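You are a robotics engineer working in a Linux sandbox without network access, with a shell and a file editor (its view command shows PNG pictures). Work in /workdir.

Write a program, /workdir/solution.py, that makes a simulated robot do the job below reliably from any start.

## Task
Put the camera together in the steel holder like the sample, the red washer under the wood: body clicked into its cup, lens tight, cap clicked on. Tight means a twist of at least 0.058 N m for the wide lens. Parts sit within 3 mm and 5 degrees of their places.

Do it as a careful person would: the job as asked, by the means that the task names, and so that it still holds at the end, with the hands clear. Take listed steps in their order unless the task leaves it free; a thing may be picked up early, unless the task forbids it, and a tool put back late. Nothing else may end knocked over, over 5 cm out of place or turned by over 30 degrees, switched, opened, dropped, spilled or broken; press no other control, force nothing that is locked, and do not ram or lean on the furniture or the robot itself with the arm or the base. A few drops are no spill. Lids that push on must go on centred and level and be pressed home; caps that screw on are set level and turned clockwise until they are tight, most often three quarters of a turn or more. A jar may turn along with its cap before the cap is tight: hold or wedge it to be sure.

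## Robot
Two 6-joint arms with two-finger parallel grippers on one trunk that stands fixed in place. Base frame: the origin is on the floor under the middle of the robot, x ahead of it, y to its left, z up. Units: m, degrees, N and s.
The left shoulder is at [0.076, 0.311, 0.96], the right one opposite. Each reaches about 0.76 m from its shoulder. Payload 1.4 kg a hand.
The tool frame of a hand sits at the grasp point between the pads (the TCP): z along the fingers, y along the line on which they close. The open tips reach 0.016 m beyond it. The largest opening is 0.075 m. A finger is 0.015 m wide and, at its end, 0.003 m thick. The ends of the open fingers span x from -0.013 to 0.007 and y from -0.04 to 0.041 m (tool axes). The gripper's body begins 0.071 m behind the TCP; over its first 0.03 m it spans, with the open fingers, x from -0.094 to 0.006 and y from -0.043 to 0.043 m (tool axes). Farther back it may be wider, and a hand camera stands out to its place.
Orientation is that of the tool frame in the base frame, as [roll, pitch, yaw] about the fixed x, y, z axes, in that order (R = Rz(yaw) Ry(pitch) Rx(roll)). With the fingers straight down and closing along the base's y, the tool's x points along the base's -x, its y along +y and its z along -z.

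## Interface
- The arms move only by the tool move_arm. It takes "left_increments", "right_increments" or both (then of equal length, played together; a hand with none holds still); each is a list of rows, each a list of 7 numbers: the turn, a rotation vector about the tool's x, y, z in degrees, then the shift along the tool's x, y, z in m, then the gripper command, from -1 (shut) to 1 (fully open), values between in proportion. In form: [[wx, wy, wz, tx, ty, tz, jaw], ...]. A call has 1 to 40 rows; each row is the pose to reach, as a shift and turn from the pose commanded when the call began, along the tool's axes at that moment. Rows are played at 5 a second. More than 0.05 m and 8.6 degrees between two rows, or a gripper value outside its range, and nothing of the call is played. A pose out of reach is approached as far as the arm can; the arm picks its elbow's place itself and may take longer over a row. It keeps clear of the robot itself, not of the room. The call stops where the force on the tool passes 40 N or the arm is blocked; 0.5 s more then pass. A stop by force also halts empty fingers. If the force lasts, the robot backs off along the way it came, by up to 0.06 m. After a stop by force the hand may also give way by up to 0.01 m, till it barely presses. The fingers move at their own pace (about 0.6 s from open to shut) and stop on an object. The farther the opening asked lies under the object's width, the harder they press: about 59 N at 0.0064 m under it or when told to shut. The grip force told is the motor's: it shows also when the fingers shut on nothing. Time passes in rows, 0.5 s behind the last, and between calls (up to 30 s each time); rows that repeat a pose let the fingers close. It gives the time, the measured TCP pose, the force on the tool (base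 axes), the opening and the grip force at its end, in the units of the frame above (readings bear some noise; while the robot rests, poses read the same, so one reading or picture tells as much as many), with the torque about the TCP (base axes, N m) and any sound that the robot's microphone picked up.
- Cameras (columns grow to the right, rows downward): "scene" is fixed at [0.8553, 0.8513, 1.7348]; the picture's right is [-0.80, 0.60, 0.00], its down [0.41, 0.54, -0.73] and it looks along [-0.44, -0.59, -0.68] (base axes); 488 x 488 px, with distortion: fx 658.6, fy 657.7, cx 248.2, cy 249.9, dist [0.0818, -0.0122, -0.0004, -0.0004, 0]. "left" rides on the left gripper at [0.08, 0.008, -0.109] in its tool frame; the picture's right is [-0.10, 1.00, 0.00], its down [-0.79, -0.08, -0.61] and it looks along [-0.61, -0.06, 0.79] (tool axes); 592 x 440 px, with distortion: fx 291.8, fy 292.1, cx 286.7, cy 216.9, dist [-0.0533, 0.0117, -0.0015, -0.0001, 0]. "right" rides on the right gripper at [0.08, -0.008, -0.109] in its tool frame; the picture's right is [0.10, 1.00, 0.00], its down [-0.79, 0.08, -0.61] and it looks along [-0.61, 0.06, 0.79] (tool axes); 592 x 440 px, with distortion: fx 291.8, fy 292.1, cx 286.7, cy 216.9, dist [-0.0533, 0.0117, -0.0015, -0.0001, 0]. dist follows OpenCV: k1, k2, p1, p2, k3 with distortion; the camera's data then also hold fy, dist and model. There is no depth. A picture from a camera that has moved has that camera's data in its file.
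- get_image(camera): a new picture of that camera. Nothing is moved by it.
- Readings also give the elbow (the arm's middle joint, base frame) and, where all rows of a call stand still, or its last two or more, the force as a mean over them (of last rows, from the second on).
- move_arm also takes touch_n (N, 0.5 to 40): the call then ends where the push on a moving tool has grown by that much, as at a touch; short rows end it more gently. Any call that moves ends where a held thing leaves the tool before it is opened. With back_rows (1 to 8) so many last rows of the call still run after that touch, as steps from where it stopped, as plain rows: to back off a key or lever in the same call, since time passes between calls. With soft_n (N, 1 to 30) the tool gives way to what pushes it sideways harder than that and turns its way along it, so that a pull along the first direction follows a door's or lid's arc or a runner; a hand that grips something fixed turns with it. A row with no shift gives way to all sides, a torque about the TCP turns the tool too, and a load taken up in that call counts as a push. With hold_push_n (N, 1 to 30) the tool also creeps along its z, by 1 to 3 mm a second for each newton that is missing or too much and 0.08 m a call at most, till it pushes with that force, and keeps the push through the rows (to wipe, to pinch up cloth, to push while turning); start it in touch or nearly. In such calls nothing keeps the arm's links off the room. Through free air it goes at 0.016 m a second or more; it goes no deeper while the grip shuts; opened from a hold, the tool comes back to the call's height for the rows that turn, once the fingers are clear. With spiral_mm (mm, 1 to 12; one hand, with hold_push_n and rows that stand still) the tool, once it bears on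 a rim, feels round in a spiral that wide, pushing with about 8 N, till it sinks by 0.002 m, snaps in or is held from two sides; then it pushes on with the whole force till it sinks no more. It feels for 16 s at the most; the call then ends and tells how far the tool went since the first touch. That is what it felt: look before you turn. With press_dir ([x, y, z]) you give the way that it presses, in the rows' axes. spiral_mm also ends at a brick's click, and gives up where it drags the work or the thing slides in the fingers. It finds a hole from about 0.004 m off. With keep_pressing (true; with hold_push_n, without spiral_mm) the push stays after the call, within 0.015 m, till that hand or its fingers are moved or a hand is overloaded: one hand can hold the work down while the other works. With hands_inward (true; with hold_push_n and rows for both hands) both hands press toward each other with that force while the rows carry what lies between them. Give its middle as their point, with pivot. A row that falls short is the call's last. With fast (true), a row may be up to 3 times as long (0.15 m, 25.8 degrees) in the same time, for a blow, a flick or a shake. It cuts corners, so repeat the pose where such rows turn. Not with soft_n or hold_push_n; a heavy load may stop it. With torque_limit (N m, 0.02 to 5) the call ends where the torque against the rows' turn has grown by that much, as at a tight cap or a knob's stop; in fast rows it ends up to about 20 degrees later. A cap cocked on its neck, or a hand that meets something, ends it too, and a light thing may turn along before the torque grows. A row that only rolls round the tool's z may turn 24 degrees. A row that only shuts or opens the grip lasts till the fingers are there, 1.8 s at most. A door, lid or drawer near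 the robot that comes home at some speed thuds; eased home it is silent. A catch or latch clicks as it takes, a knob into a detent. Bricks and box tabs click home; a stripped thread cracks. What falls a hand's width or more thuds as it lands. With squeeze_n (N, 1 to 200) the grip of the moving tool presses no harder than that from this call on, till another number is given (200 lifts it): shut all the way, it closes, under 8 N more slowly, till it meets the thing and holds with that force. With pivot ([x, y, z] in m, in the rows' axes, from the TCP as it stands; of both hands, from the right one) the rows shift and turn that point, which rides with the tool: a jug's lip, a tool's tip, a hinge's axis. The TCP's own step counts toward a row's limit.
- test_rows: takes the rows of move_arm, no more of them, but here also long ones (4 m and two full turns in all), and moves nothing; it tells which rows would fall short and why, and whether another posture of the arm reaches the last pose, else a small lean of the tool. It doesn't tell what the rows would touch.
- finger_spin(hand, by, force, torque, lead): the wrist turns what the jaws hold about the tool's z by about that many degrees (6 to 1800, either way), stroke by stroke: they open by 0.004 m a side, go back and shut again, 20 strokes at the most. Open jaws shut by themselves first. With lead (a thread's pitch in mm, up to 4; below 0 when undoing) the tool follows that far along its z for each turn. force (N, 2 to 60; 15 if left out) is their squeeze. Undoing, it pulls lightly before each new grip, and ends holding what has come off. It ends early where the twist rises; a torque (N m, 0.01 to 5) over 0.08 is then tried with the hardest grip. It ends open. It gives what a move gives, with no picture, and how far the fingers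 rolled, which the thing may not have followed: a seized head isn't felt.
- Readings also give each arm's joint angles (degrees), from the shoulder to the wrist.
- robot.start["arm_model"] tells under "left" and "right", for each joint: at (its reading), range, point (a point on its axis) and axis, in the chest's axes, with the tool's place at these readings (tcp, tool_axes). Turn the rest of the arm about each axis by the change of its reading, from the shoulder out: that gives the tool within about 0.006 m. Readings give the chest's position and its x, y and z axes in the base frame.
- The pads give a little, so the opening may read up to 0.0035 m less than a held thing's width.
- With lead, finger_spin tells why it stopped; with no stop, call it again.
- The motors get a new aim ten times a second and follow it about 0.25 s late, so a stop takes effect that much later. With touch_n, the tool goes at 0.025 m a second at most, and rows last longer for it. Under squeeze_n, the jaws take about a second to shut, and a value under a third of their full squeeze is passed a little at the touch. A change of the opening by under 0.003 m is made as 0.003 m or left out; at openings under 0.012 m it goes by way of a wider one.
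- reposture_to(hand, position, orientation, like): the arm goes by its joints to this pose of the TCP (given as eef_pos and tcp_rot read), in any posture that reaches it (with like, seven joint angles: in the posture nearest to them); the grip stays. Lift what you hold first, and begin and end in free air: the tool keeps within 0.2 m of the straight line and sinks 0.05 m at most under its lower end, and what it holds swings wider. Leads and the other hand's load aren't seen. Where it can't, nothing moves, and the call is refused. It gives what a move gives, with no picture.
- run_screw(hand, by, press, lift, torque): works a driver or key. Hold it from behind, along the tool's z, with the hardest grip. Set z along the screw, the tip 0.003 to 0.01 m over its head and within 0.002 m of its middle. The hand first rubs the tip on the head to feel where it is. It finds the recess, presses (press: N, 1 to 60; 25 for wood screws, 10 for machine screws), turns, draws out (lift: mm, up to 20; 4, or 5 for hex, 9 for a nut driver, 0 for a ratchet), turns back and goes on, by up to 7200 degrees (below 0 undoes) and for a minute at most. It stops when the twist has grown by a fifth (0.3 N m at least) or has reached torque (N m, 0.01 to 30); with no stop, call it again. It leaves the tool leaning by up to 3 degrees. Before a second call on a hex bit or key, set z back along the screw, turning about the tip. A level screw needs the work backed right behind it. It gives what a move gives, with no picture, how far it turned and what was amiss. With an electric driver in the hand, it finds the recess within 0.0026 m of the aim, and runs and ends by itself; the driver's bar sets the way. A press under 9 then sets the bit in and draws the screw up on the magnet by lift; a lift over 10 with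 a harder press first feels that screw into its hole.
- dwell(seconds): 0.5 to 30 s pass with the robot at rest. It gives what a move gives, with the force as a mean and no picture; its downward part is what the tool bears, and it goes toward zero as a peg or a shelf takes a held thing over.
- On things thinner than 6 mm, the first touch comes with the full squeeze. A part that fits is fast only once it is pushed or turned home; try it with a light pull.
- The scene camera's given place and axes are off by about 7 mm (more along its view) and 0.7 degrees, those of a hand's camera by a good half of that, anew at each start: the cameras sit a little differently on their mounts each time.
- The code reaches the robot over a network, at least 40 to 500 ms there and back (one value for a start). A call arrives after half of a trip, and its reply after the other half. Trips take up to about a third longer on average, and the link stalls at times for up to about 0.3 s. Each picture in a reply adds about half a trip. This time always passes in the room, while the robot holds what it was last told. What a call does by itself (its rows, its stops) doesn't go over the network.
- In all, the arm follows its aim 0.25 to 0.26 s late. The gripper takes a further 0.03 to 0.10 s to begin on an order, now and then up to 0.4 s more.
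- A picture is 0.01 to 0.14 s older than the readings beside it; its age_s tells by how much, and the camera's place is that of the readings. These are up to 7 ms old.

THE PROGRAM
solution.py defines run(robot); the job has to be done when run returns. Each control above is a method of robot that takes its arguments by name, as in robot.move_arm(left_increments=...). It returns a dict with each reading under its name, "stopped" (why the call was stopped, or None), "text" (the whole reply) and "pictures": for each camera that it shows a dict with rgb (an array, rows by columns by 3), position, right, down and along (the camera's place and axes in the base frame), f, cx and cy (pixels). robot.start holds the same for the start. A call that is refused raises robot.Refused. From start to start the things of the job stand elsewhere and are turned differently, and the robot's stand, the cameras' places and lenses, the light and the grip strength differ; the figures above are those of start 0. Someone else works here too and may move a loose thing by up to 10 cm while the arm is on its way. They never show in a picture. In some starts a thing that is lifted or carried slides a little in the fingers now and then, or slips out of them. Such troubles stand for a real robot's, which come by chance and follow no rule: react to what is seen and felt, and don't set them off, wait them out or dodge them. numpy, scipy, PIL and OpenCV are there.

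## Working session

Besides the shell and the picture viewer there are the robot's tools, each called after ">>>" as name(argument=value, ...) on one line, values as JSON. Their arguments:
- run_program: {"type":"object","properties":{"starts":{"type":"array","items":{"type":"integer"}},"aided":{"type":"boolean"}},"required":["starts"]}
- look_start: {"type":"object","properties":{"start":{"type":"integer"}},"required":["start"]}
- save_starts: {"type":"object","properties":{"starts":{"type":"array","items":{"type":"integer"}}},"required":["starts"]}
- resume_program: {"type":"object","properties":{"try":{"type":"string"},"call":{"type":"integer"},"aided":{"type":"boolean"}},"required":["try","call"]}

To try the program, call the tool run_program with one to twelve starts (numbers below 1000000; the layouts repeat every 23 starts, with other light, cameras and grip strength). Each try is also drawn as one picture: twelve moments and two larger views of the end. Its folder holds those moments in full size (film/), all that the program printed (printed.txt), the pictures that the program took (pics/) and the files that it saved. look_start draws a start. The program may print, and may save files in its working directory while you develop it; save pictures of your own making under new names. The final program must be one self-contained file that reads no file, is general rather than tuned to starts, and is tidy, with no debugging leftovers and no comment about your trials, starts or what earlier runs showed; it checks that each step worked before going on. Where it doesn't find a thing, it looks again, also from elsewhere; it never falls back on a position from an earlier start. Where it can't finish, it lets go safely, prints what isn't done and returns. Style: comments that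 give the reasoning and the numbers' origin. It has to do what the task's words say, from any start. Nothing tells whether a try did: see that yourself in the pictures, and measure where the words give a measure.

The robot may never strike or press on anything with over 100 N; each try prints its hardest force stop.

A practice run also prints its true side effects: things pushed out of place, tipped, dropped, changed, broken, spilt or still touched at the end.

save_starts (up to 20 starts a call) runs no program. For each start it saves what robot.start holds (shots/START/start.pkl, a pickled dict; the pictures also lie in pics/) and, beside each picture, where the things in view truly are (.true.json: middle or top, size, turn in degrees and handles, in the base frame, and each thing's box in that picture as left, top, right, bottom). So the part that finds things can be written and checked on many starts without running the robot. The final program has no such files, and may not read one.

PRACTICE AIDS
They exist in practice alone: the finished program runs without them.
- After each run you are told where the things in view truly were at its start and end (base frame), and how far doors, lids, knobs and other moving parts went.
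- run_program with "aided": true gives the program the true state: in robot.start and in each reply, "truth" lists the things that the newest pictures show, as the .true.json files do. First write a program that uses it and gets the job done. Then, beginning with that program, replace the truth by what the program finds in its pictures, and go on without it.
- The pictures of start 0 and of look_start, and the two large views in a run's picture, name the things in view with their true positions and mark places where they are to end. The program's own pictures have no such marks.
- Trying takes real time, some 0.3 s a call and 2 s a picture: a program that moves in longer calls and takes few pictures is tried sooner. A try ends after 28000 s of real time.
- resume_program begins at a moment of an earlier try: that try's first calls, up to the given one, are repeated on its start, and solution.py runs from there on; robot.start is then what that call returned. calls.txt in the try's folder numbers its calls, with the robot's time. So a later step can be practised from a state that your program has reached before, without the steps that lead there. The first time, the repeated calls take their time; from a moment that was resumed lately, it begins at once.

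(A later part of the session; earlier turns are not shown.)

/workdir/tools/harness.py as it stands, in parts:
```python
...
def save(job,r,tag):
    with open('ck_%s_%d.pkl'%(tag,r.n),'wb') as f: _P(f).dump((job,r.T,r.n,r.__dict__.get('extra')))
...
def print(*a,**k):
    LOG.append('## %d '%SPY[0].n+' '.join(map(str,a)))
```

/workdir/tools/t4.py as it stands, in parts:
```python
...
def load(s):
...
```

>>> run_program(starts=[173,174,175,176,177,178,179,180,181,182,183,184])

```text
start 173: the program ran to its end; ended at 1181 s after 414 calls; force stops 0; side effects: none; picture: runs/051_start173/film.png
truly, at the start (base frame, m): grooved cup middle [0.517, -0.003, 0.776], turned -31.0 degrees; red washer middle [0.49, 0.165, 0.767], turned -90.0 degrees; door piece middle [0.454, -0.219, 0.775], turned 77.0 degrees; brass plate middle [0.585, 0.17, 0.767], turned -90.0 degrees; camera body middle [0.431, -0.048, 0.772], turned 146.0 degrees; wide lens middle [0.422, 0.144, 0.766], turned -111.0 degrees; lens cap middle [0.415, 0.064, 0.762], turned 177.0 degrees; camera sample middle [0.593, -0.23, 0.788], turned -90.0 degrees; white kit board middle [0.545, -0.04, 0.766], turned -90.0 degrees; camera holder middle [0.605, -0.04, 0.795], turned -90.0 degrees
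truly, at the end (base frame, m): grooved cup middle [0.605, -0.04, 0.788], turned -23.0 degrees; door piece middle [0.605, -0.04, 0.833], turned -92.0 degrees; brass plate middle [0.606, -0.04, 0.852], turned -60.0 degrees; wide lens middle [0.605, -0.04, 0.862], turned 159.0 degrees; lens cap middle [0.605, -0.04, 0.868], turned 85.0 degrees; camera sample middle [0.593, -0.23, 0.788], turned -90.0 degrees
truly, parts that move: left mouse button turns from 0 (shut) to 2 (open) degrees: -0 at the start, -0 to -0 on the way, -0 at the end; right mouse button turns from 0 (shut) to 2 (open) degrees: -0 at the start, -0 to -0 on the way, -0 at the end; down arrow key slides from 0 (shut) to 2 (open) mm: -0 at the start, -0 to -0 on the way, -0 at the end; right control key slides from 0 (shut) to 2 (open) mm: -0 at the start, -0 to -0 on the way, -0 at the end; left arrow key slides from 0 (shut) to 2 (open) mm: -0 at the start, -0 to -0 on the way, -0 at the end; right alt key slides from 0 (shut) to 2 (open) mm: -0 at the start, -0 to -0 on the way, -0 at the end; scroll wheel turns from 0 (shut) to 360 (open) degrees: -0 at the start, -0 to -0 on the way, -0 at the end; camera antenna turns from 0 (shut) to 90 (open) degrees: 1.3 at the start, 1.3 to 1.3 on the way, 1.3 at the end

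start 174: the program ran to its end; ended at 1291 s after 447 calls; force stops 0; side effects: none; picture: runs/051_start174/film.png
truly, at the start (base frame, m): grooved cup middle [0.437, -0.079, 0.776], turned 178.0 degrees; red washer middle [0.39, 0.215, 0.767], turned -90.0 degrees; door piece middle [0.347, -0.164, 0.775], turned 74.0 degrees; brass plate middle [0.485, 0.22, 0.767], turned -90.0 degrees; camera body middle [0.351, 0.031, 0.772], turned 97.0 degrees; wide lens middle [0.485, 0.302, 0.766], turned 81.0 degrees; lens cap middle [0.431, -0.017, 0.764], turned -95.0 degrees; white kit board middle [0.445, 0.01, 0.766], turned -90.0 degrees; camera holder middle [0.505, 0.01, 0.795], turned -90.0 degrees; camera sample middle [0.493, -0.18, 0.788], turned -90.0 degrees
truly, at the end (base frame, m): grooved cup middle [0.505, 0.01, 0.788], turned -130.0 degrees; door piece middle [0.505, 0.01, 0.833], turned 89.0 degrees; brass plate middle [0.505, 0.01, 0.852], turned -15.0 degrees; wide lens middle [0.505, 0.01, 0.862], turned 29.0 degrees; lens cap middle [0.505, 0.01, 0.87], turned -155.0 degrees; camera sample middle [0.493, -0.18, 0.788], turned -90.0 degrees; memory card middle [0.614, -0.561, 0.752], turned -75.0 degrees; parts tray middle [0.615, -0.56, 0.755], turned -90.0 degrees
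truly, parts that move: left mouse button turns from 0 (shut) to 2 (open) degrees: -0 at the start, -0 to -0 on the way, -0 at the end; scroll wheel turns from 0 (shut) to 360 (open) degrees: -0 at the start, -0 to -0 on the way, -0 at the end; right mouse button turns from 0 (shut) to 2 (open) degrees: -0 at the start, -0 to -0 on the way, -0 at the end; function key slides from 0 (shut) to 2 (open) mm: -0 at the start, -0 to -0 on the way, -0 at the end; menu key slides from 0 (shut) to 2 (open) mm: -0 at the start, -0 to -0 on the way, -0 at the end; camera antenna turns from 0 (shut) to 90 (open) degrees: 1.3 at the start, 1.3 to 1.3 on the way, 1.3 at the end; focus ring turns from 0 (shut) to 120 (open) degrees: 60 at the start, 60 to 60 on the way, 60 at the end; power bank button slides from 0 (shut) to 2 (open) mm: -0 at the start, -0 to -0 on the way, -0 at the end
body: the body has slid in the fingers
cap: the cap has slid in the fingers

start 175: the program ran to its end; ended at 1420 s after 477 calls; force stops 0; side effects: none; picture: runs/051_start175/film.png
truly, at the start (base frame, m): grooved cup middle [0.421, 0.101, 0.776], turned 9.0 degrees; red washer middle [0.49, 0.265, 0.767], turned -90.0 degrees; door piece middle [0.447, -0.165, 0.775], turned -138.0 degrees; brass plate middle [0.585, 0.27, 0.767], turned -90.0 degrees; camera body middle [0.589, 0.348, 0.772], turned 155.0 degrees; wide lens middle [0.527, 0.179, 0.766], turned 150.0 degrees; lens cap middle [0.412, 0.199, 0.761], turned -69.0 degrees; white kit board middle [0.545, 0.06, 0.766], turned -90.0 degrees; camera sample middle [0.593, -0.13, 0.788], turned -90.0 degrees; camera holder middle [0.605, 0.06, 0.795], turned -90.0 degrees
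truly, at the end (base frame, m): grooved cup middle [0.605, 0.06, 0.788], turned -34.0 degrees; door piece middle [0.605, 0.06, 0.833], turned -91.0 degrees; brass plate middle [0.605, 0.059, 0.852], turned -64.0 degrees; wide lens middle [0.605, 0.06, 0.862], turned 46.0 degrees; lens cap middle [0.605, 0.06, 0.868], turned -168.0 degrees
truly, parts that move: left mouse button turns from 0 (shut) to 2 (open) degrees: -0 at the start, -0 to -0 on the way, -0 at the end; right mouse button turns from 0 (shut) to 2 (open) degrees: -0 at the start, -0 to -0 on the way, -0 at the end; camera antenna turns from 0 (shut) to 90 (open) degrees: 1.3 at the start, 1.3 to 1.3 on the way, 1.3 at the end; right control key slides from 0 (shut) to 2 (open) mm: -0 at the start, -0 to -0 on the way, -0 at the end; left arrow key slides from 0 (shut) to 2 (open) mm: -0 at the start, -0 to -0 on the way, -0 at the end; right alt key slides from 0 (shut) to 2 (open) mm: -0 at the start, -0 to -0 on the way, -0 at the end; focus ring turns from 0 (shut) to 120 (open) degrees: 60 at the start, 60 to 60 on the way, 60 at the end; power bank button slides from 0 (shut) to 2 (open) mm: -0 at the start, -0 to -0 on the way, -0 at the end
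cap: the cap has slid in the fingers

start 176: the program ran to its end; ended at 1093 s after 386 calls; force stops 0; side effects: none; picture: runs/051_start176/film.png
truly, at the start (base frame, m): grooved cup middle [0.516, 0.183, 0.776], turned 155.0 degrees; red washer middle [0.39, 0.265, 0.767], turned -90.0 degrees; door piece middle [0.338, -0.16, 0.775], turned -133.0 degrees; brass plate middle [0.485, 0.27, 0.767], turned -90.0 degrees; camera body middle [0.444, 0.19, 0.772], turned 178.0 degrees; wide lens middle [0.342, 0.169, 0.766], turned -4.0 degrees; lens cap middle [0.346, 0.016, 0.764], turned -164.0 degrees; camera sample middle [0.493, -0.13, 0.788], turned -90.0 degrees; white kit board middle [0.445, 0.06, 0.766], turned -90.0 degrees; camera holder middle [0.505, 0.06, 0.795], turned -90.0 degrees; left mouse button middle [0.587, 0.469, 0.763], turned to -0.0 degrees (shut 0.0, open 2.0); computer mouse middle [0.612, 0.45, 0.762], turned 120.0 degrees; camera antenna middle [0.738, 0.2, 0.817], turned to 1.3 degrees (shut 0.0, open 90.0); right mouse button middle [0.607, 0.482, 0.763], turned to -0.0 degrees (shut 0.0, open 2.0); fisheye lens middle [0.751, 0.208, 0.835], turned -90.0 degrees
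truly, at the end (base frame, m): door piece middle [0.505, 0.061, 0.833], turned -91.0 degrees; brass plate middle [0.505, 0.06, 0.852], turned 164.0 degrees; wide lens middle [0.505, 0.06, 0.862], turned -142.0 degrees; lens cap middle [0.505, 0.06, 0.87], turned -172.0 degrees; memory card middle [0.614, -0.511, 0.752], turned -75.0 degrees; parts tray middle [0.615, -0.51, 0.755], turned -90.0 degrees; camera sample middle [0.493, -0.13, 0.788], turned -90.0 degrees
truly, parts that move: left mouse button turns from 0 (shut) to 2 (open) degrees: -0 at the start, -0 to -0 on the way, -0 at the end; camera antenna turns from 0 (shut) to 90 (open) degrees: 1.3 at the start, 1.3 to 1.3 on the way, 1.3 at the end; right mouse button turns from 0 (shut) to 2 (open) degrees: -0 at the start, -0 to -0 on the way, -0 at the end; down arrow key slides from 0 (shut) to 2 (open) mm: -0 at the start, -0 to -0 on the way, -0 at the end; focus ring turns from 0 (shut) to 120 (open) degrees: 60 at the start, 60 to 60 on the way, 60 at the end; power bank button slides from 0 (shut) to 2 (open) mm: -0 at the start, -0 to -0 on the way, -0 at the end; right arrow key slides from 0 (shut) to 2 (open) mm: -0 at the start, -0 to -0 on the way, -0 at the end; right shift key slides from 0 (shut) to 2 (open) mm: -0 at the start, -0 to -0 on the way, -0 at the end

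start 177: the program ran to its end; ended at 1367 s after 461 calls; force stops 0; side effects: none; picture: runs/051_start177/film.png
truly, at the start (base frame, m): grooved cup middle [0.477, 0.022, 0.776], turned 27.0 degrees; red washer middle [0.44, 0.115, 0.767], turned -90.0 degrees; door piece middle [0.401, -0.284, 0.775], turned 104.0 degrees; brass plate middle [0.535, 0.12, 0.767], turned -90.0 degrees; camera body middle [0.48, -0.065, 0.772], turned -45.0 degrees; wide lens middle [0.4, -0.153, 0.766], turned 37.0 degrees; lens cap middle [0.384, 0.068, 0.764], turned -8.0 degrees; left mouse button middle [0.637, 0.319, 0.763], turned to -0.0 degrees (shut 0.0, open 2.0); camera sample middle [0.543, -0.28, 0.788], turned -90.0 degrees; left control key middle [0.654, 0.508, 0.759], slid to -0.0 (shut 0.0, open 0.002); right mouse button middle [0.657, 0.332, 0.763], turned to -0.0 degrees (shut 0.0, open 2.0); function key middle [0.662, 0.491, 0.759], slid to -0.0 (shut 0.0, open 0.002); menu key middle [0.67, 0.474, 0.759], slid to -0.0 (shut 0.0, open 0.002); left alt key middle [0.679, 0.454, 0.759], slid to -0.0 (shut 0.0, open 0.002)
truly, at the end (base frame, m): grooved cup middle [0.555, -0.091, 0.788], turned 14.0 degrees; door piece middle [0.555, -0.091, 0.833], turned -92.0 degrees; brass plate middle [0.555, -0.09, 0.852], turned -129.0 degrees; wide lens middle [0.555, -0.091, 0.862], turned 46.0 degrees; lens cap middle [0.555, -0.091, 0.868], turned -114.0 degrees; camera sample middle [0.543, -0.28, 0.788], turned -90.0 degrees
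truly, parts that move: left mouse button turns from 0 (shut) to 2 (open) degrees: -0 at the start, -0 to -0 on the way, -0 at the end; left control key slides from 0 (shut) to 2 (open) mm: -0 at the start, -0 to -0 on the way, -0 at the end; right mouse button turns from 0 (shut) to 2 (open) degrees: -0 at the start, -0 to -0 on the way, -0 at the end; function key slides from 0 (shut) to 2 (open) mm: -0 at the start, -0 to -0 on the way, -0 at the end; menu key slides from 0 (shut) to 2 (open) mm: -0 at the start, -0 to -0 on the way, -0 at the end; left alt key slides from 0 (shut) to 2 (open) mm: -0 at the start, -0 to -0 on the way, -0 at the end; down arrow key slides from 0 (shut) to 2 (open) mm: -0 at the start, -0 to -0 on the way, -0 at the end; right control key slides from 0 (shut) to 2 (open) mm: -0 at the start, -0 to -0 on the way, -0 at the end
plate: stopped in row 12 (right hand): the held thing left the tool; the commanded pose is now the measured one
plate: the plate isn't where it was
lens: the lens has slid in the fingers

start 178: the program ran to its end; ended at 1294 s after 447 calls; force stops 0; side effects: none; picture: runs/051_start178/film.png
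truly, at the start (base frame, m): grooved cup middle [0.324, 0.025, 0.776], turned -19.0 degrees; red washer middle [0.39, 0.265, 0.767], turned -90.0 degrees; door piece middle [0.383, -0.09, 0.775], turned -90.0 degrees; brass plate middle [0.485, 0.27, 0.767], turned -90.0 degrees; camera body middle [0.397, 0.368, 0.769], turned -136.0 degrees; wide lens middle [0.414, 0.133, 0.766], turned -80.0 degrees; lens cap middle [0.433, 0.19, 0.764], turned 84.0 degrees; white kit board middle [0.445, 0.06, 0.766], turned -90.0 degrees; camera sample middle [0.493, -0.13, 0.788], turned -90.0 degrees; camera holder middle [0.505, 0.06, 0.795], turned -90.0 degrees; left mouse button middle [0.587, 0.469, 0.763], turned to -0.0 degrees (shut 0.0, open 2.0); computer mouse middle [0.612, 0.45, 0.762], turned 120.0 degrees; right mouse button middle [0.607, 0.482, 0.763], turned to -0.0 degrees (shut 0.0, open 2.0)
truly, at the end (base frame, m): door piece middle [0.504, 0.061, 0.833], turned -91.0 degrees; brass plate middle [0.505, 0.061, 0.852], turned -76.0 degrees; wide lens middle [0.505, 0.061, 0.862], turned -56.0 degrees; lens cap middle [0.505, 0.061, 0.868], turned 90.0 degrees; memory card middle [0.614, -0.511, 0.752], turned -75.0 degrees; parts tray middle [0.615, -0.51, 0.755], turned -90.0 degrees; camera sample middle [0.493, -0.13, 0.788], turned -90.0 degrees
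truly, parts that move: left mouse button turns from 0 (shut) to 2 (open) degrees: -0 at the start, -0 to -0 on the way, -0 at the end; right mouse button turns from 0 (shut) to 2 (open) degrees: -0 at the start, -0 to -0 on the way, -0 at the end; camera antenna turns from 0 (shut) to 90 (open) degrees: 1.3 at the start, 1.3 to 1.3 on the way, 1.3 at the end; scroll wheel turns from 0 (shut) to 360 (open) degrees: -0 at the start, -0 to -0 on the way, -0 at the end; focus ring turns from 0 (shut) to 120 (open) degrees: 60 at the start, 60 to 60 on the way, 60 at the end; power bank button slides from 0 (shut) to 2 (open) mm: -0 at the start, -0 to -0 on the way, -0 at the end; space key slides from 0 (shut) to 2 (open) mm: -0 at the start, -0 to -0 on the way, -0 at the end; right arrow key slides from 0 (shut) to 2 (open) mm: -0 at the start, -0 to -0 on the way, -0 at the end
body: the body lies otherwise than was thought
cap: the cap has slid in the fingers

start 179: the program ran to its end; ended at 1495 s after 488 calls; force stops 0; side effects: none; picture: runs/051_start179/film.png
truly, at the start (base frame, m): grooved cup middle [0.383, -0.019, 0.776], turned 91.0 degrees; red washer middle [0.44, 0.215, 0.767], turned -90.0 degrees; door piece middle [0.433, -0.14, 0.775], turned -90.0 degrees; brass plate middle [0.535, 0.22, 0.767], turned -90.0 degrees; camera body middle [0.53, 0.153, 0.772], turned 98.0 degrees; wide lens middle [0.467, 0.034, 0.766], turned -7.0 degrees; lens cap middle [0.516, 0.302, 0.764], turned 158.0 degrees; white kit board middle [0.495, 0.01, 0.766], turned -90.0 degrees; camera sample middle [0.543, -0.18, 0.788], turned -90.0 degrees; camera holder middle [0.555, 0.01, 0.795], turned -90.0 degrees
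truly, at the end (base frame, m): door piece middle [0.555, 0.011, 0.833], turned -92.0 degrees; brass plate middle [0.555, 0.011, 0.852], turned -51.0 degrees; wide lens middle [0.555, 0.011, 0.862], turned -7.0 degrees; lens cap middle [0.555, 0.01, 0.87], turned 144.0 degrees; camera sample middle [0.543, -0.18, 0.788], turned -90.0 degrees
truly, parts that move: left mouse button turns from 0 (shut) to 2 (open) degrees: -0 at the start, -0 to -0 on the way, -0 at the end; right mouse button turns from 0 (shut) to 2 (open) degrees: -0 at the start, -0 to -0 on the way, -0 at the end; camera antenna turns from 0 (shut) to 90 (open) degrees: 1.3 at the start, 1.3 to 1.3 on the way, 1.3 at the end; down arrow key slides from 0 (shut) to 2 (open) mm: -0 at the start, -0 to -0 on the way, -0 at the end; left arrow key slides from 0 (shut) to 2 (open) mm: -0 at the start, -0 to -0 on the way, -0 at the end; right control key slides from 0 (shut) to 2 (open) mm: -0 at the start, -0 to -0 on the way, -0 at the end; scroll wheel turns from 0 (shut) to 360 (open) degrees: -0 at the start, -0 to -0 on the way, -0 at the end; focus ring turns from 0 (shut) to 120 (open) degrees: 60 at the start, 60 to 60 on the way, 60 at the end
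wood: the wood isn't where it was
cap: the cap has slid in the fingers
cap: the cap has slid in the fingers

start 180: the program ran to its end; ended at 1346 s after 461 calls; force stops 0; side effects: none; picture: runs/051_start180/film.png
truly, at the start (base frame, m): grooved cup middle [0.447, 0.148, 0.776], turned -70.0 degrees; red washer middle [0.49, 0.265, 0.767], turned -90.0 degrees; door piece middle [0.483, -0.09, 0.775], turned -90.0 degrees; brass plate middle [0.585, 0.27, 0.767], turned -90.0 degrees; camera body middle [0.494, -0.004, 0.772], turned -85.0 degrees; wide lens middle [0.409, 0.246, 0.763], turned 55.0 degrees; lens cap middle [0.465, -0.187, 0.764], turned -124.0 degrees; white kit board middle [0.545, 0.06, 0.766], turned -90.0 degrees; camera holder middle [0.605, 0.06, 0.795], turned -90.0 degrees; camera sample middle [0.593, -0.13, 0.788], turned -90.0 degrees
truly, at the end (base frame, m): grooved cup middle [0.605, 0.059, 0.788], turned -117.0 degrees; door piece middle [0.605, 0.059, 0.833], turned 90.0 degrees; brass plate middle [0.605, 0.059, 0.852], turned -81.0 degrees; wide lens middle [0.605, 0.059, 0.862], turned -84.0 degrees; lens cap middle [0.605, 0.059, 0.868], turned -149.0 degrees
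truly, parts that move: left mouse button turns from 0 (shut) to 2 (open) degrees: -0 at the start, -0 to -0 on the way, -0 at the end; right mouse button turns from 0 (shut) to 2 (open) degrees: -0 at the start, -0 to -0 on the way, -0 at the end; left arrow key slides from 0 (shut) to 2 (open) mm: -0 at the start, -0 to -0 on the way, -0 at the end; right control key slides from 0 (shut) to 2 (open) mm: -0 at the start, -0 to -0 on the way, -0 at the end; right arrow key slides from 0 (shut) to 2 (open) mm: -0 at the start, -0 to -0 on the way, -0 at the end; right alt key slides from 0 (shut) to 2 (open) mm: -0 at the start, -0 to -0 on the way, -0 at the end; camera antenna turns from 0 (shut) to 90 (open) degrees: 1.3 at the start, 1.3 to 1.3 on the way, 1.3 at the end; focus ring turns from 0 (shut) to 120 (open) degrees: 60 at the start, 60 to 60 on the way, 60 at the end
cap: the cap lies otherwise than was thought

start 181: the program ran to its end; ended at 1397 s after 444 calls; force stops 0; side effects: none; picture: runs/051_start181/film.png
truly, at the start (base frame, m): grooved cup middle [0.563, 0.332, 0.776], turned -100.0 degrees; red washer middle [0.49, 0.265, 0.767], turned -90.0 degrees; door piece middle [0.437, -0.068, 0.775], turned -135.0 degrees; brass plate middle [0.585, 0.27, 0.767], turned -90.0 degrees; camera body middle [0.434, 0.236, 0.772], turned 38.0 degrees; wide lens middle [0.62, 0.353, 0.766], turned 26.0 degrees; lens cap middle [0.437, 0.152, 0.764], turned -113.0 degrees; white kit board middle [0.545, 0.06, 0.766], turned -90.0 degrees; camera sample middle [0.593, -0.13, 0.788], turned -90.0 degrees; camera holder middle [0.605, 0.06, 0.795], turned -90.0 degrees
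truly, at the end (base frame, m): grooved cup middle [0.605, 0.059, 0.788], turned -79.0 degrees; door piece middle [0.605, 0.06, 0.833], turned 89.0 degrees; brass plate middle [0.605, 0.059, 0.852], turned -70.0 degrees; wide lens middle [0.605, 0.059, 0.862], turned -20.0 degrees; lens cap middle [0.605, 0.059, 0.868], turned -129.0 degrees
truly, parts that move: left mouse button turns from 0 (shut) to 2 (open) degrees: -0 at the start, -0 to -0 on the way, -0 at the end; scroll wheel turns from 0 (shut) to 360 (open) degrees: -0 at the start, -0 to -0 on the way, -0 at the end; right mouse button turns from 0 (shut) to 2 (open) degrees: -0 at the start, -0 to -0 on the way, -0 at the end; camera antenna turns from 0 (shut) to 90 (open) degrees: 1.3 at the start, 1.3 to 1.3 on the way, 1.3 at the end; right alt key slides from 0 (shut) to 2 (open) mm: -0 at the start, -0 to -0 on the way, -0 at the end; focus ring turns from 0 (shut) to 120 (open) degrees: 60 at the start, 60 to 60 on the way, 60 at the end; power bank button slides from 0 (shut) to 2 (open) mm: -0 at the start, -0 to -0 on the way, -0 at the end; space key slides from 0 (shut) to 2 (open) mm: -0 at the start, -0 to -0 on the way, -0 at the end
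cup: the cup lies otherwise than was thought

start 182: the program ran to its end; ended at 1307 s after 448 calls; force stops 0; side effects: none; picture: runs/051_start182/film.png
truly, at the start (base frame, m): grooved cup middle [0.435, 0.032, 0.776], turned 174.0 degrees; red washer middle [0.49, 0.165, 0.767], turned -90.0 degrees; door piece middle [0.503, 0.041, 0.775], turned -75.0 degrees; brass plate middle [0.585, 0.17, 0.767], turned -90.0 degrees; camera body middle [0.618, 0.071, 0.772], turned 179.0 degrees; wide lens middle [0.446, -0.063, 0.766], turned 127.0 degrees; lens cap middle [0.413, 0.129, 0.762], turned -10.0 degrees; white kit board middle [0.545, -0.04, 0.766], turned -90.0 degrees; camera holder middle [0.605, -0.04, 0.795], turned -90.0 degrees; camera sample middle [0.593, -0.23, 0.788], turned -90.0 degrees
truly, at the end (base frame, m): grooved cup middle [0.605, -0.04, 0.788], turned -177.0 degrees; door piece middle [0.605, -0.04, 0.833], turned 89.0 degrees; brass plate middle [0.605, -0.04, 0.852], turned -110.0 degrees; wide lens middle [0.605, -0.04, 0.862], turned 140.0 degrees; lens cap middle [0.605, -0.041, 0.87], turned -73.0 degrees; camera sample middle [0.593, -0.23, 0.788], turned -90.0 degrees
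truly, parts that move: left mouse button turns from 0 (shut) to 2 (open) degrees: -0 at the start, -0 to -0 on the way, -0 at the end; scroll wheel turns from 0 (shut) to 360 (open) degrees: -0 at the start, -0 to -0 on the way, -0 at the end; right mouse button turns from 0 (shut) to 2 (open) degrees: -0 at the start, -0 to -0 on the way, -0 at the end; camera antenna turns from 0 (shut) to 90 (open) degrees: 1.3 at the start, 1.3 to 1.3 on the way, 1.3 at the end; left arrow key slides from 0 (shut) to 2 (open) mm: -0 at the start, -0 to -0 on the way, -0 at the end; right control key slides from 0 (shut) to 2 (open) mm: -0 at the start, -0 to -0 on the way, -0 at the end; focus ring turns from 0 (shut) to 120 (open) degrees: 60 at the start, 60 to 60 on the way, 60 at the end; space key slides from 0 (shut) to 2 (open) mm: -0 at the start, -0 to -0 on the way, -0 at the end

start 183: the program ran to its end; ended at 1469 s after 491 calls; force stops 0; side effects: none; picture: runs/051_start183/film.png
truly, at the start (base frame, m): grooved cup middle [0.491, 0.387, 0.765], turned -174.0 degrees; red washer middle [0.49, 0.265, 0.767], turned -90.0 degrees; door piece middle [0.436, -0.163, 0.775], turned 112.0 degrees; brass plate middle [0.585, 0.27, 0.767], turned -90.0 degrees; camera body middle [0.63, 0.183, 0.772], turned 153.0 degrees; wide lens middle [0.446, 0.148, 0.766], turned -140.0 degrees; lens cap middle [0.444, -0.018, 0.764], turned 123.0 degrees
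truly, at the end (base frame, m): grooved cup middle [0.605, 0.06, 0.788], turned 98.0 degrees; door piece middle [0.604, 0.06, 0.833], turned -91.0 degrees; brass plate middle [0.606, 0.06, 0.852], turned -88.0 degrees; wide lens middle [0.605, 0.06, 0.862], turned 96.0 degrees; lens cap middle [0.605, 0.06, 0.87], turned 86.0 degrees
truly, parts that move: left mouse button turns from 0 (shut) to 2 (open) degrees: -0 at the start, -0 to -0 on the way, -0 at the end; scroll wheel turns from 0 (shut) to 360 (open) degrees: -0 at the start, -0 to -0 on the way, -0 at the end; right mouse button turns from 0 (shut) to 2 (open) degrees: -0 at the start, -0 to -0 on the way, -0 at the end; camera antenna turns from 0 (shut) to 90 (open) degrees: 1.3 at the start, 1.3 to 1.3 on the way, 1.3 at the end; left arrow key slides from 0 (shut) to 2 (open) mm: -0 at the start, -0 to -0 on the way, -0 at the end; right alt key slides from 0 (shut) to 2 (open) mm: -0 at the start, -0 to -0 on the way, -0 at the end; focus ring turns from 0 (shut) to 120 (open) degrees: 60 at the start, 60 to 60 on the way, 60 at the end; power bank button slides from 0 (shut) to 2 (open) mm: -0 at the start, -0 to -0 on the way, -0 at the end

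start 184: the program ran to its end; ended at 1334 s after 462 calls; force stops 0; side effects: none; picture: runs/051_start184/film.png
truly, at the start (base frame, m): grooved cup middle [0.42, 0.341, 0.766], turned -3.0 degrees; red washer middle [0.44, 0.215, 0.767], turned -90.0 degrees; door piece middle [0.41, -0.232, 0.775], turned -95.0 degrees; brass plate middle [0.535, 0.22, 0.767], turned -90.0 degrees; camera body middle [0.395, 0.112, 0.772], turned -109.0 degrees; wide lens middle [0.481, 0.032, 0.766], turned -109.0 degrees; lens cap middle [0.364, -0.115, 0.762], turned 76.0 degrees; camera sample middle [0.543, -0.18, 0.788], turned -90.0 degrees; white kit board middle [0.495, 0.01, 0.766], turned -90.0 degrees; camera holder middle [0.555, 0.01, 0.795], turned -90.0 degrees; left mouse button middle [0.637, 0.419, 0.763], turned to -0.0 degrees (shut 0.0, open 2.0)
truly, at the end (base frame, m): grooved cup middle [0.555, 0.009, 0.788], turned -46.0 degrees; door piece middle [0.555, 0.009, 0.833], turned -90.0 degrees; brass plate middle [0.555, 0.009, 0.852], turned -51.0 degrees; wide lens middle [0.555, 0.009, 0.862], turned 176.0 degrees; lens cap middle [0.555, 0.009, 0.868], turned 130.0 degrees; left mouse button middle [0.637, 0.419, 0.763], turned to -0.0 degrees (shut 0.0, open 2.0); camera sample middle [0.543, -0.18, 0.788], turned -90.0 degrees
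truly, parts that move: left mouse button turns from 0 (shut) to 2 (open) degrees: -0 at the start, -0 to -0 on the way, -0 at the end; right mouse button turns from 0 (shut) to 2 (open) degrees: -0 at the start, -0 to -0 on the way, -0 at the end; down arrow key slides from 0 (shut) to 2 (open) mm: -0 at the start, -0 to -0 on the way, -0 at the end; left arrow key slides from 0 (shut) to 2 (open) mm: -0 at the start, -0 to -0 on the way, -0 at the end; right control key slides from 0 (shut) to 2 (open) mm: -0 at the start, -0 to -0 on the way, -0 at the end; scroll wheel turns from 0 (shut) to 360 (open) degrees: -0 at the start, -0 to -0 on the way, -0 at the end; camera antenna turns from 0 (shut) to 90 (open) degrees: 1.3 at the start, 1.3 to 1.3 on the way, 1.3 at the end; focus ring turns from 0 (shut) to 120 (open) degrees: 60 at the start, 60 to 60 on the way, 60 at the end
cup: the cup has slid in the fingers
```

```bash
cd /workdir; ls runs/051_start177 runs/051_start177/film; python3 -c "
from PIL import Image
print(Image.open('runs/051_start177/film.png').size)
import glob
for f in sorted(glob.glob('runs/051_start177/film/*.png')): print(f, Image.open(f).size)"; head -c 1500 runs/051_start177/calls.txt; cat runs/051_start177/printed.txt
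```

```text
runs/051_start177:
calls.txt
film
film.png
pics
printed.txt
solution.py

runs/051_start177/film:
00_0s.png
01_45s.png
02_93s.png
03_149s.png
04_211s.png
05_308s.png
06_438s.png
07_635s.png
08_834s.png
09_1044s.png
10_1224s.png
11_1367s.png
(1280, 1000)
runs/051_start177/film/00_0s.png (640, 400)
runs/051_start177/film/01_45s.png (640, 400)
runs/051_start177/film/02_93s.png (640, 400)
runs/051_start177/film/03_149s.png (640, 400)
runs/051_start177/film/04_211s.png (640, 400)
runs/051_start177/film/05_308s.png (640, 400)
runs/051_start177/film/06_438s.png (640, 400)
runs/051_start177/film/07_635s.png (640, 400)
runs/051_start177/film/08_834s.png (640, 400)
runs/051_start177/film/09_1044s.png (640, 400)
runs/051_start177/film/10_1224s.png (640, 400)
runs/051_start177/film/11_1367s.png (640, 400)
1 1.0 s reposture_to
2 2.2 s reposture_to
3 2.4 s get_image
4 9.2 s move_arm
5 9.4 s get_image
6 18.8 s move_arm
7 19.0 s get_image
8 27.4 s move_arm
9 32.3 s move_arm
10 38.5 s move_arm
11 38.7 s get_image
12 45.1 s move_arm
13 45.3 s get_image
14 59.5 s move_arm
15 59.7 s get_image
16 64.3 s move_arm
17 64.5 s get_image
18 68.3 s move_arm
19 68.5 s get_image
20 72.0 s move_arm
21 74.5 s move_arm
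22 76.8 s move_arm
23 78.6 s move_arm
24 82.1 s move_arm
25 82.3 s get_image
26 87.2 s move_arm
27 92.7 s move_arm
28 98.0 s move_arm
29 98.2 s get_image
30 98.9 s get_image
31 103.4 s move_arm
32 106.1 s move_arm
33 106.3 s get_image
34 106.7 s get_image
35 110.9 s move_arm
36 111.1 s get_image
37 111.5 s get_image
38 118.3 s move_arm
39 124.0 s move_arm
40 124.2 s get_image
41 124.8 s get_image
42 130.1 s move_arm
43 132.5 s move_arm
44 132.7 s get_image
45 133.4 s get_image
46 136.6 s move_arm
47 138.9 s move_arm
48 141.2 s move_arm
49 143.8 s move_arm
50 146.1 s move_arm
51 148.6 s move_arm
52 148.8 s get_image
53 149.2 s get_image
54 151.9 s move_arm
55 154.2 s move_arm
56 156.8 s move_arm
57 159.1 s move_arm
58 161.4 s move_arm
59 163.9 s move_arm
60 164.1 s get_image
61 164.5 s get_image
62 167.3 s move_arm
63 169.6 s move_arm
64 171.9 s move_arm
65 174.2 s move_arm
66 176.8 s move_arm
67 179.1 s move_arm
68 179.3 s get_image
69 179.7 s get_image
70 182.6 s move_arm
71 184.9 s move_arm
72 187.2 s move_arm
73 189.9 s move_arm
74 192.2 s move_arm
75 194.5 s move_arm
76 194.7 s plate: stopped in row 12 (right hand): the held thing left the tool; the commanded pose is now the measured one
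plate: the plate isn't where it was
lens: the lens has slid in the fingers
```

View /workdir/runs/051_start177/film.png

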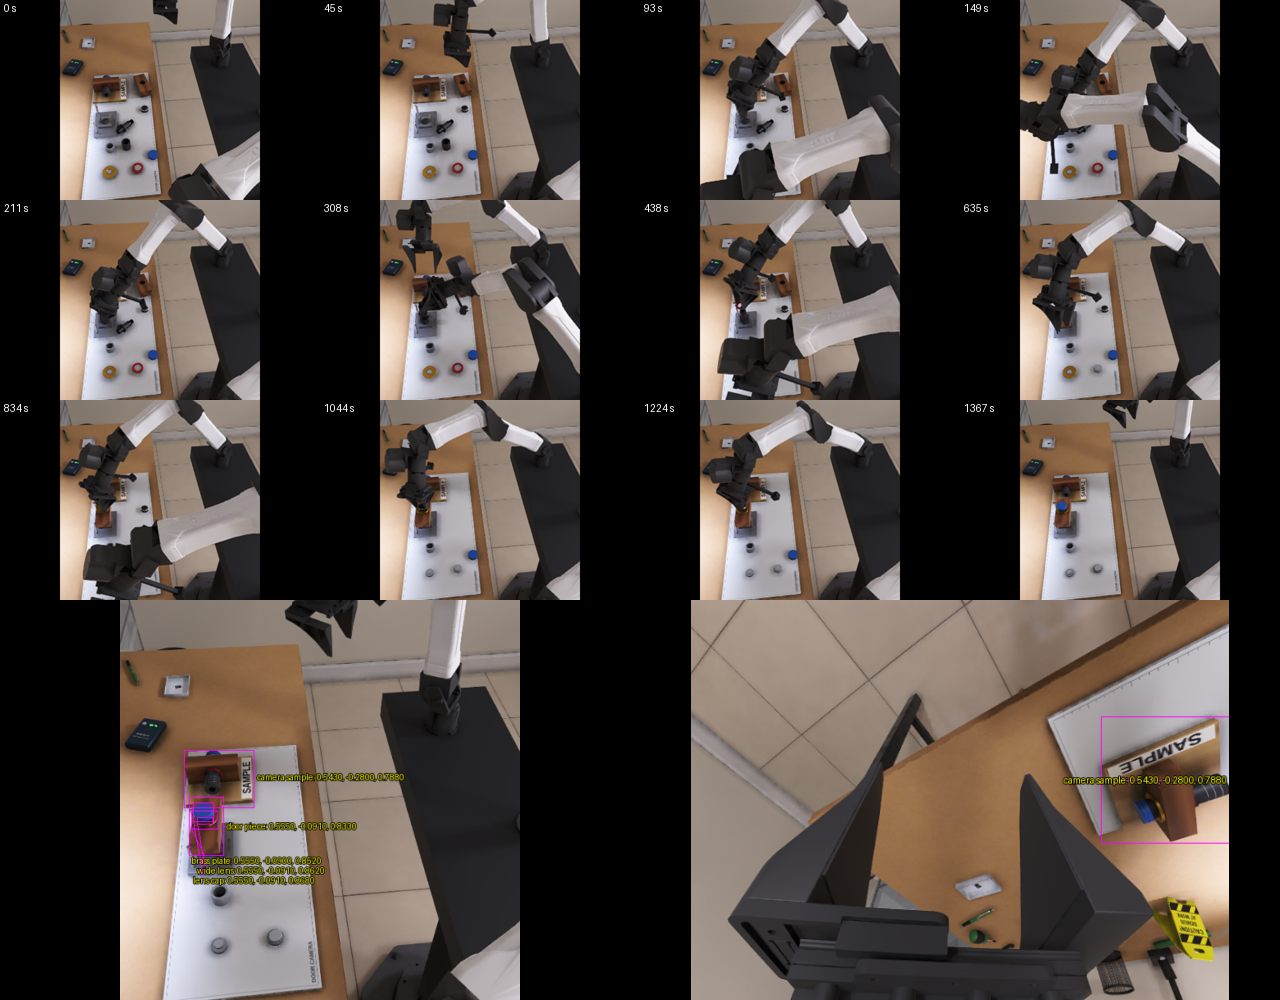

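```bash
cd /workdir; python3 - <<'EOF'
import glob,json,numpy as np
from PIL import Image, ImageDraw
tiles=[]
H={173:(.605,-.04),174:(.505,.01),175:(.605,.06),176:(.505,.06),177:(.555,-.09),178:(.505,.06),179:(.555,.01),180:(.605,.06),181:(.605,.06),182:(.605,-.04),183:(.605,.06),184:(.555,.01)}
for s in range(173,185):
    f=sorted(glob.glob(f'runs/051_start{s}/pics/*.png'))[-1]
    j=json.load(open(f[:-4]+'.json'))
    p=np.array([*H[s],.83])-np.array(j['position'])
    u=j['cx']+j['f']*(p@j['right'])/(p@j['along']); v=j['cy']+j['f']*(p@j['down'])/(p@j['along'])
    im=Image.open(f).convert('RGB').crop((int(u-110),int(v-110),int(u+110),int(v+110))).rotate(180).resize((330,330),Image.LANCZOS)
    ImageDraw.Draw(im).text((4,4),str(s),fill='yellow'); tiles.append(im)
M=Image.new('RGB',(1320,990))
for i,t in enumerate(tiles): M.paste(t,(i%4*330,i//4*330))
M.save('view/end051.png')
EOF
tail -c 400 runs/051_start177/calls.txt; grep -c . runs/051_start177/calls.txt; grep -i snap runs/051_start177/calls.txt
```

```text
44 1315.9 s get_image
445 1322.1 s move_arm
446 1327.4 s move_arm
447 1328.5 s move_arm
448 1332.0 s move_arm
449 1332.2 s get_image
450 1338.5 s move_arm
451 1341.4 s move_arm
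452 1341.6 s get_image
453 1345.4 s move_arm
454 1345.6 s get_image
455 1348.7 s move_arm
456 1351.0 s move_arm
457 1353.3 s move_arm
458 1356.8 s move_arm
459 1358.5 s move_arm
460 1358.7 s get_image
461 1366.8 s move_arm
461
```

View /workdir/view/end051.png

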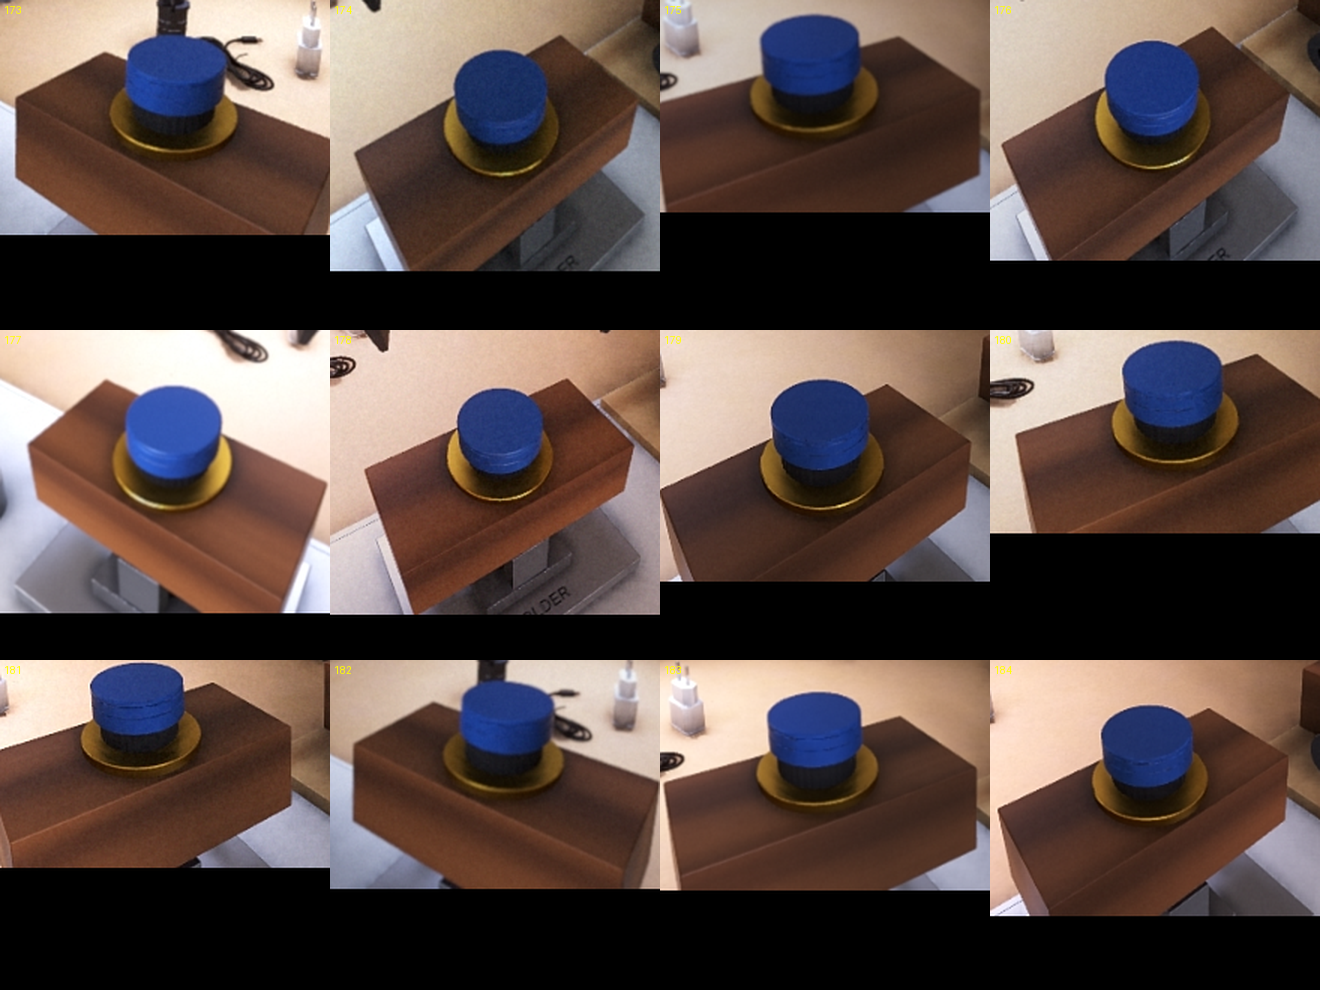

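```bash
cd /workdir; for d in runs/050_start* runs/045_start15[0-6]; do echo "== $d"; awk '/plan cap/{p=1} p' $d/trace.txt | grep -E 'inspect cap|press|snap|END cap|END lens' | cut -c1-120; done
```

```text
== runs/050_start145
477 inspect cap [w1.77] [ 0.1  0.2  0.6  0.   0.  -0. ] T: 1.0 0.0 106.0 t0 y95 E: -0.1 0.2 106.0 t0 y0
484 press 10
   !485 heard: snap
485 press 14
488 inspect cap fast T: 0.0 -1.0 104.0 t0 y95 E: -0.2 0.1 104.8 t0 y0
END lens 0.0 -1.0 95.7 t0 y166
END cap 0.0 -1.0 104.0 t0 y95
== runs/050_start160
471 inspect cap [w1.70] [ 0.1 -0.2  0.6  0.   0.  -0. ] T: 0.0 0.0 106.0 t0 y153 E: 0.1 0.0 106.0 t0 y-1
481 press 10
   !482 heard: snap
482 press 14
485 inspect cap fast T: 0.0 0.0 104.0 t0 y152 E: -0.3 0.3 105.0 t0 y-1
END lens 0.0 0.0 95.7 t0 y99
END cap 0.0 0.0 104.0 t0 y152
== runs/050_start162
461 inspect cap [w1.72] [ 0.  -0.1  0.8  0.   0.  -0. ] T: 0.0 -1.0 106.0 t0 y-42 E: -0.0 -0.6 106.2 t0 y-0
   !470 heard: snap
470 press 10
473 inspect cap fast T: 0.0 -1.0 106.0 t0 y-42 E: 0.0 -0.3 106.3 t0 y-0
END lens 0.0 -1.0 95.7 t0 y-18
END cap 0.0 -1.0 106.0 t0 y-42
== runs/050_start170
511 inspect cap [w1.71] [0.2 0.2 1.2 0.  0.  0. ] T: 0.0 -1.0 106.0 t0 y-7 E: -0.4 0.1 106.4 t0 y-1
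   !518 heard: snap
518 press 10
521 inspect cap fast T: 0.0 -1.0 106.0 t0 y-7 E: -0.8 -0.2 106.2 t0 y-1
END lens 0.0 -1.0 95.7 t0 y-125
END cap 0.0 -1.0 106.0 t0 y-7
== runs/045_start150
453 inspect cap [w1.70] [ 0.1  0.1  0.9  0.   0.  -0. ] T: 0.0 0.0 106.0 t0 y68 E: -0.3 0.2 106.5 t0 y-1
   !457 heard: snap
463 inspect cap fast T: 1.0 0.0 106.0 t0 y68 E: -0.4 -0.1 106.3 t0 y-0
END lens 0.0 0.0 95.7 t0 y137
END cap 1.0 0.0 106.0 t0 y68
== runs/045_start151
406 inspect cap [w1.64] [ 0.2 -0.1  0.8  0.   0.  -0. ] T: 1.0 0.0 106.0 t0 y-156 E: -0.1 -0.1 106.2 t0 y-1
   !412 heard: snap
416 inspect cap fast T: 1.0 0.0 106.0 t0 y-156 E: -0.5 0.4 105.9 t0 y-1
END lens 0.0 0.0 95.7 t0 y-15
END cap 1.0 0.0 106.0 t0 y-156
== runs/045_start152
454 inspect cap [w1.69] [ 0.1  0.   0.7  0.   0.  -0. ] T: 0.0 -1.0 106.0 t0 y-129 E: -0.0 -0.5 106.3 t0 y-1
468 press 10
   !469 heard: snap
469 press 14
472 inspect cap fast T: 0.0 -1.0 104.0 t0 y-128 E: -0.1 -0.5 104.8 t0 y-1
END lens 0.0 -1.0 95.7 t0 y64
END cap 0.0 -1.0 104.0 t0 y-128
== runs/045_start153
416 inspect cap [w1.71] [ 0.2  0.6  0.4  0.   0.  -0. ] T: 0.0 1.0 106.0 t0 y-121 E: 0.1 0.3 105.7 t0 y-1
   !421 heard: snap
427 inspect cap fast T: 0.0 1.0 106.0 t0 y-120 E: -0.1 0.2 105.4 t0 y-1
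END lens 0.0 0.0 95.7 t0 y-142
END cap 0.0 1.0 106.0 t0 y-120
== runs/045_start154
398 inspect cap [w1.72] [-0.3 -0.   0.8  0.   0.   0. ] T: 0.0 -1.0 106.0 t0 y-6 E: -0.6 -0.6 106.2 t0 y-0
405 press 10
   !406 heard: snap
406 press 14
409 inspect cap fast T: 0.0 -1.0 104.0 t0 y-6 E: -0.4 -0.9 104.7 t0 y0
END lens 0.0 -1.0 95.7 t0 y74
END cap 0.0 -1.0 104.0 t0 y-6
== runs/045_start155
431 inspect cap [w1.72] [-0.2 -0.3  0.1  0.   0.   0. ] T: 0.0 0.0 106.0 t0 y76 E: -0.7 0.5 105.6 t0 y-1
   !438 heard: snap
441 inspect cap fast T: 0.0 0.0 106.0 t0 y76 E: -0.4 0.9 105.9 t0 y-1
END lens 0.0 0.0 95.7 t0 y-65
END cap 0.0 0.0 106.0 t0 y76
== runs/045_start156
504 inspect cap [w1.61] [0.1 0.  0.8 0.  0.  0. ] T: 1.0 0.0 106.0 t0 y-165 E: 0.2 0.2 106.2 t0 y1
511 press 10
   !512 heard: snap
512 press 14
515 inspect cap fast T: 0.0 0.0 104.0 t0 y-165 E: -0.2 -0.1 105.0 t0 y1
END lens 0.0 0.0 95.7 t0 y-13
END cap 0.0 0.0 104.0 t0 y-165
```

```bash
cd /workdir; for d in runs/050_start*; do echo "== $d"; grep -E 'stroke' $d/trace.txt | tail -6 | cut -c1-170; done
```

```text
== runs/050_start145
384 stroke 813.9 None -0.01 False T: 0.0 -1.0 96.7 t0 y136 E: 0.2 0.2 96.9 t0 y-0
389 stroke 904.3 None 0.01 False T: 0.0 -1.0 96.7 t0 y46 E: 0.2 0.1 96.8 t0 y-0
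395 stroke 995.3 None -0.02 False T: 0.0 -1.0 96.7 t0 y-44 E: 0.2 0.0 96.7 t0 y-0
403 stroke 1084.8 None -0.01 False T: 0.0 -1.0 95.7 t0 y-131 E: 0.2 0.2 96.2 t0 y-0
411 stroke 1129.0 None 0.11 True T: 0.0 -1.0 95.7 t0 y-170 E: 0.3 -0.0 96.5 t0 y-0
419 stroke 1173.1 None 0.22 True T: 0.0 -1.0 95.7 t0 y165 E: 0.0 0.2 96.5 t0 y-0
== runs/050_start160
414 stroke 901.5 None 0.02 False T: 0.0 0.0 96.7 t0 y-28 E: -0.2 0.4 97.3 t0 y-1
419 stroke 991.7 None -0.05 False T: 0.0 0.0 96.7 t0 y-117 E: -0.2 0.3 96.9 t0 y-1
424 stroke 1081.5 None 0.02 False T: 0.0 0.0 95.7 t0 y154 E: -0.2 0.3 96.8 t0 y-1
429 stroke 1126.0 None 0.01 False T: 0.0 0.0 95.7 t0 y114 E: -0.2 0.4 96.7 t1 y-1
436 stroke 1170.7 None 0.09 True T: 0.0 0.0 95.7 t0 y103 E: -0.2 0.3 96.7 t1 y-1
443 stroke 1214.9 None 0.23 True T: 0.0 0.0 95.7 t0 y99 E: 0.0 0.3 96.6 t1 y-1
== runs/050_start162
393 stroke 807.2 None 0.02 False T: 0.0 0.0 96.7 t0 y-59 E: -0.0 -0.1 97.5 t0 y-1
398 stroke 897.4 None -0.01 False T: 0.0 -1.0 96.7 t0 y-148 E: -0.1 -0.0 97.4 t0 y-0
404 stroke 987.6 None 0.08 False T: 0.0 -1.0 96.7 t0 y122 E: -0.1 -0.1 97.1 t0 y-1
409 stroke 1077.3 None 0.11 True T: 0.0 -1.0 95.7 t0 y33 E: -0.0 -0.2 96.9 t0 y-0
414 stroke 1121.4 None 0.12 True T: 0.0 -1.0 95.7 t0 y-9 E: -0.2 -0.1 96.9 t0 y-0
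419 stroke 1165.1 None 0.18 True T: 0.0 -1.0 95.7 t0 y-18 E: -0.2 0.1 96.7 t0 y-0
== runs/050_start170
446 stroke 808.1 None 0.06 False T: 0.0 0.0 96.7 t0 y-157 E: -0.6 -0.7 97.1 t0 y-1
454 stroke 897.2 None -0.01 False T: 0.0 0.0 96.7 t0 y115 E: -0.6 -0.4 96.8 t0 y-1
461 stroke 986.9 None -0.02 False T: 0.0 0.0 96.7 t0 y26 E: -0.8 -0.2 96.5 t0 y-1
467 stroke 1076.3 None 0.05 False T: 0.0 -1.0 96.7 t0 y-63 E: -0.8 -0.4 96.4 t0 y-1
472 stroke 1120.3 None 0.11 True T: 0.0 -1.0 95.7 t0 y-105 E: -0.7 -0.8 96.5 t0 y-1
479 stroke 1165.5 None 0.15 True T: 0.0 -1.0 95.7 t0 y-125 E: -0.7 -0.8 96.4 t0 y-1
```

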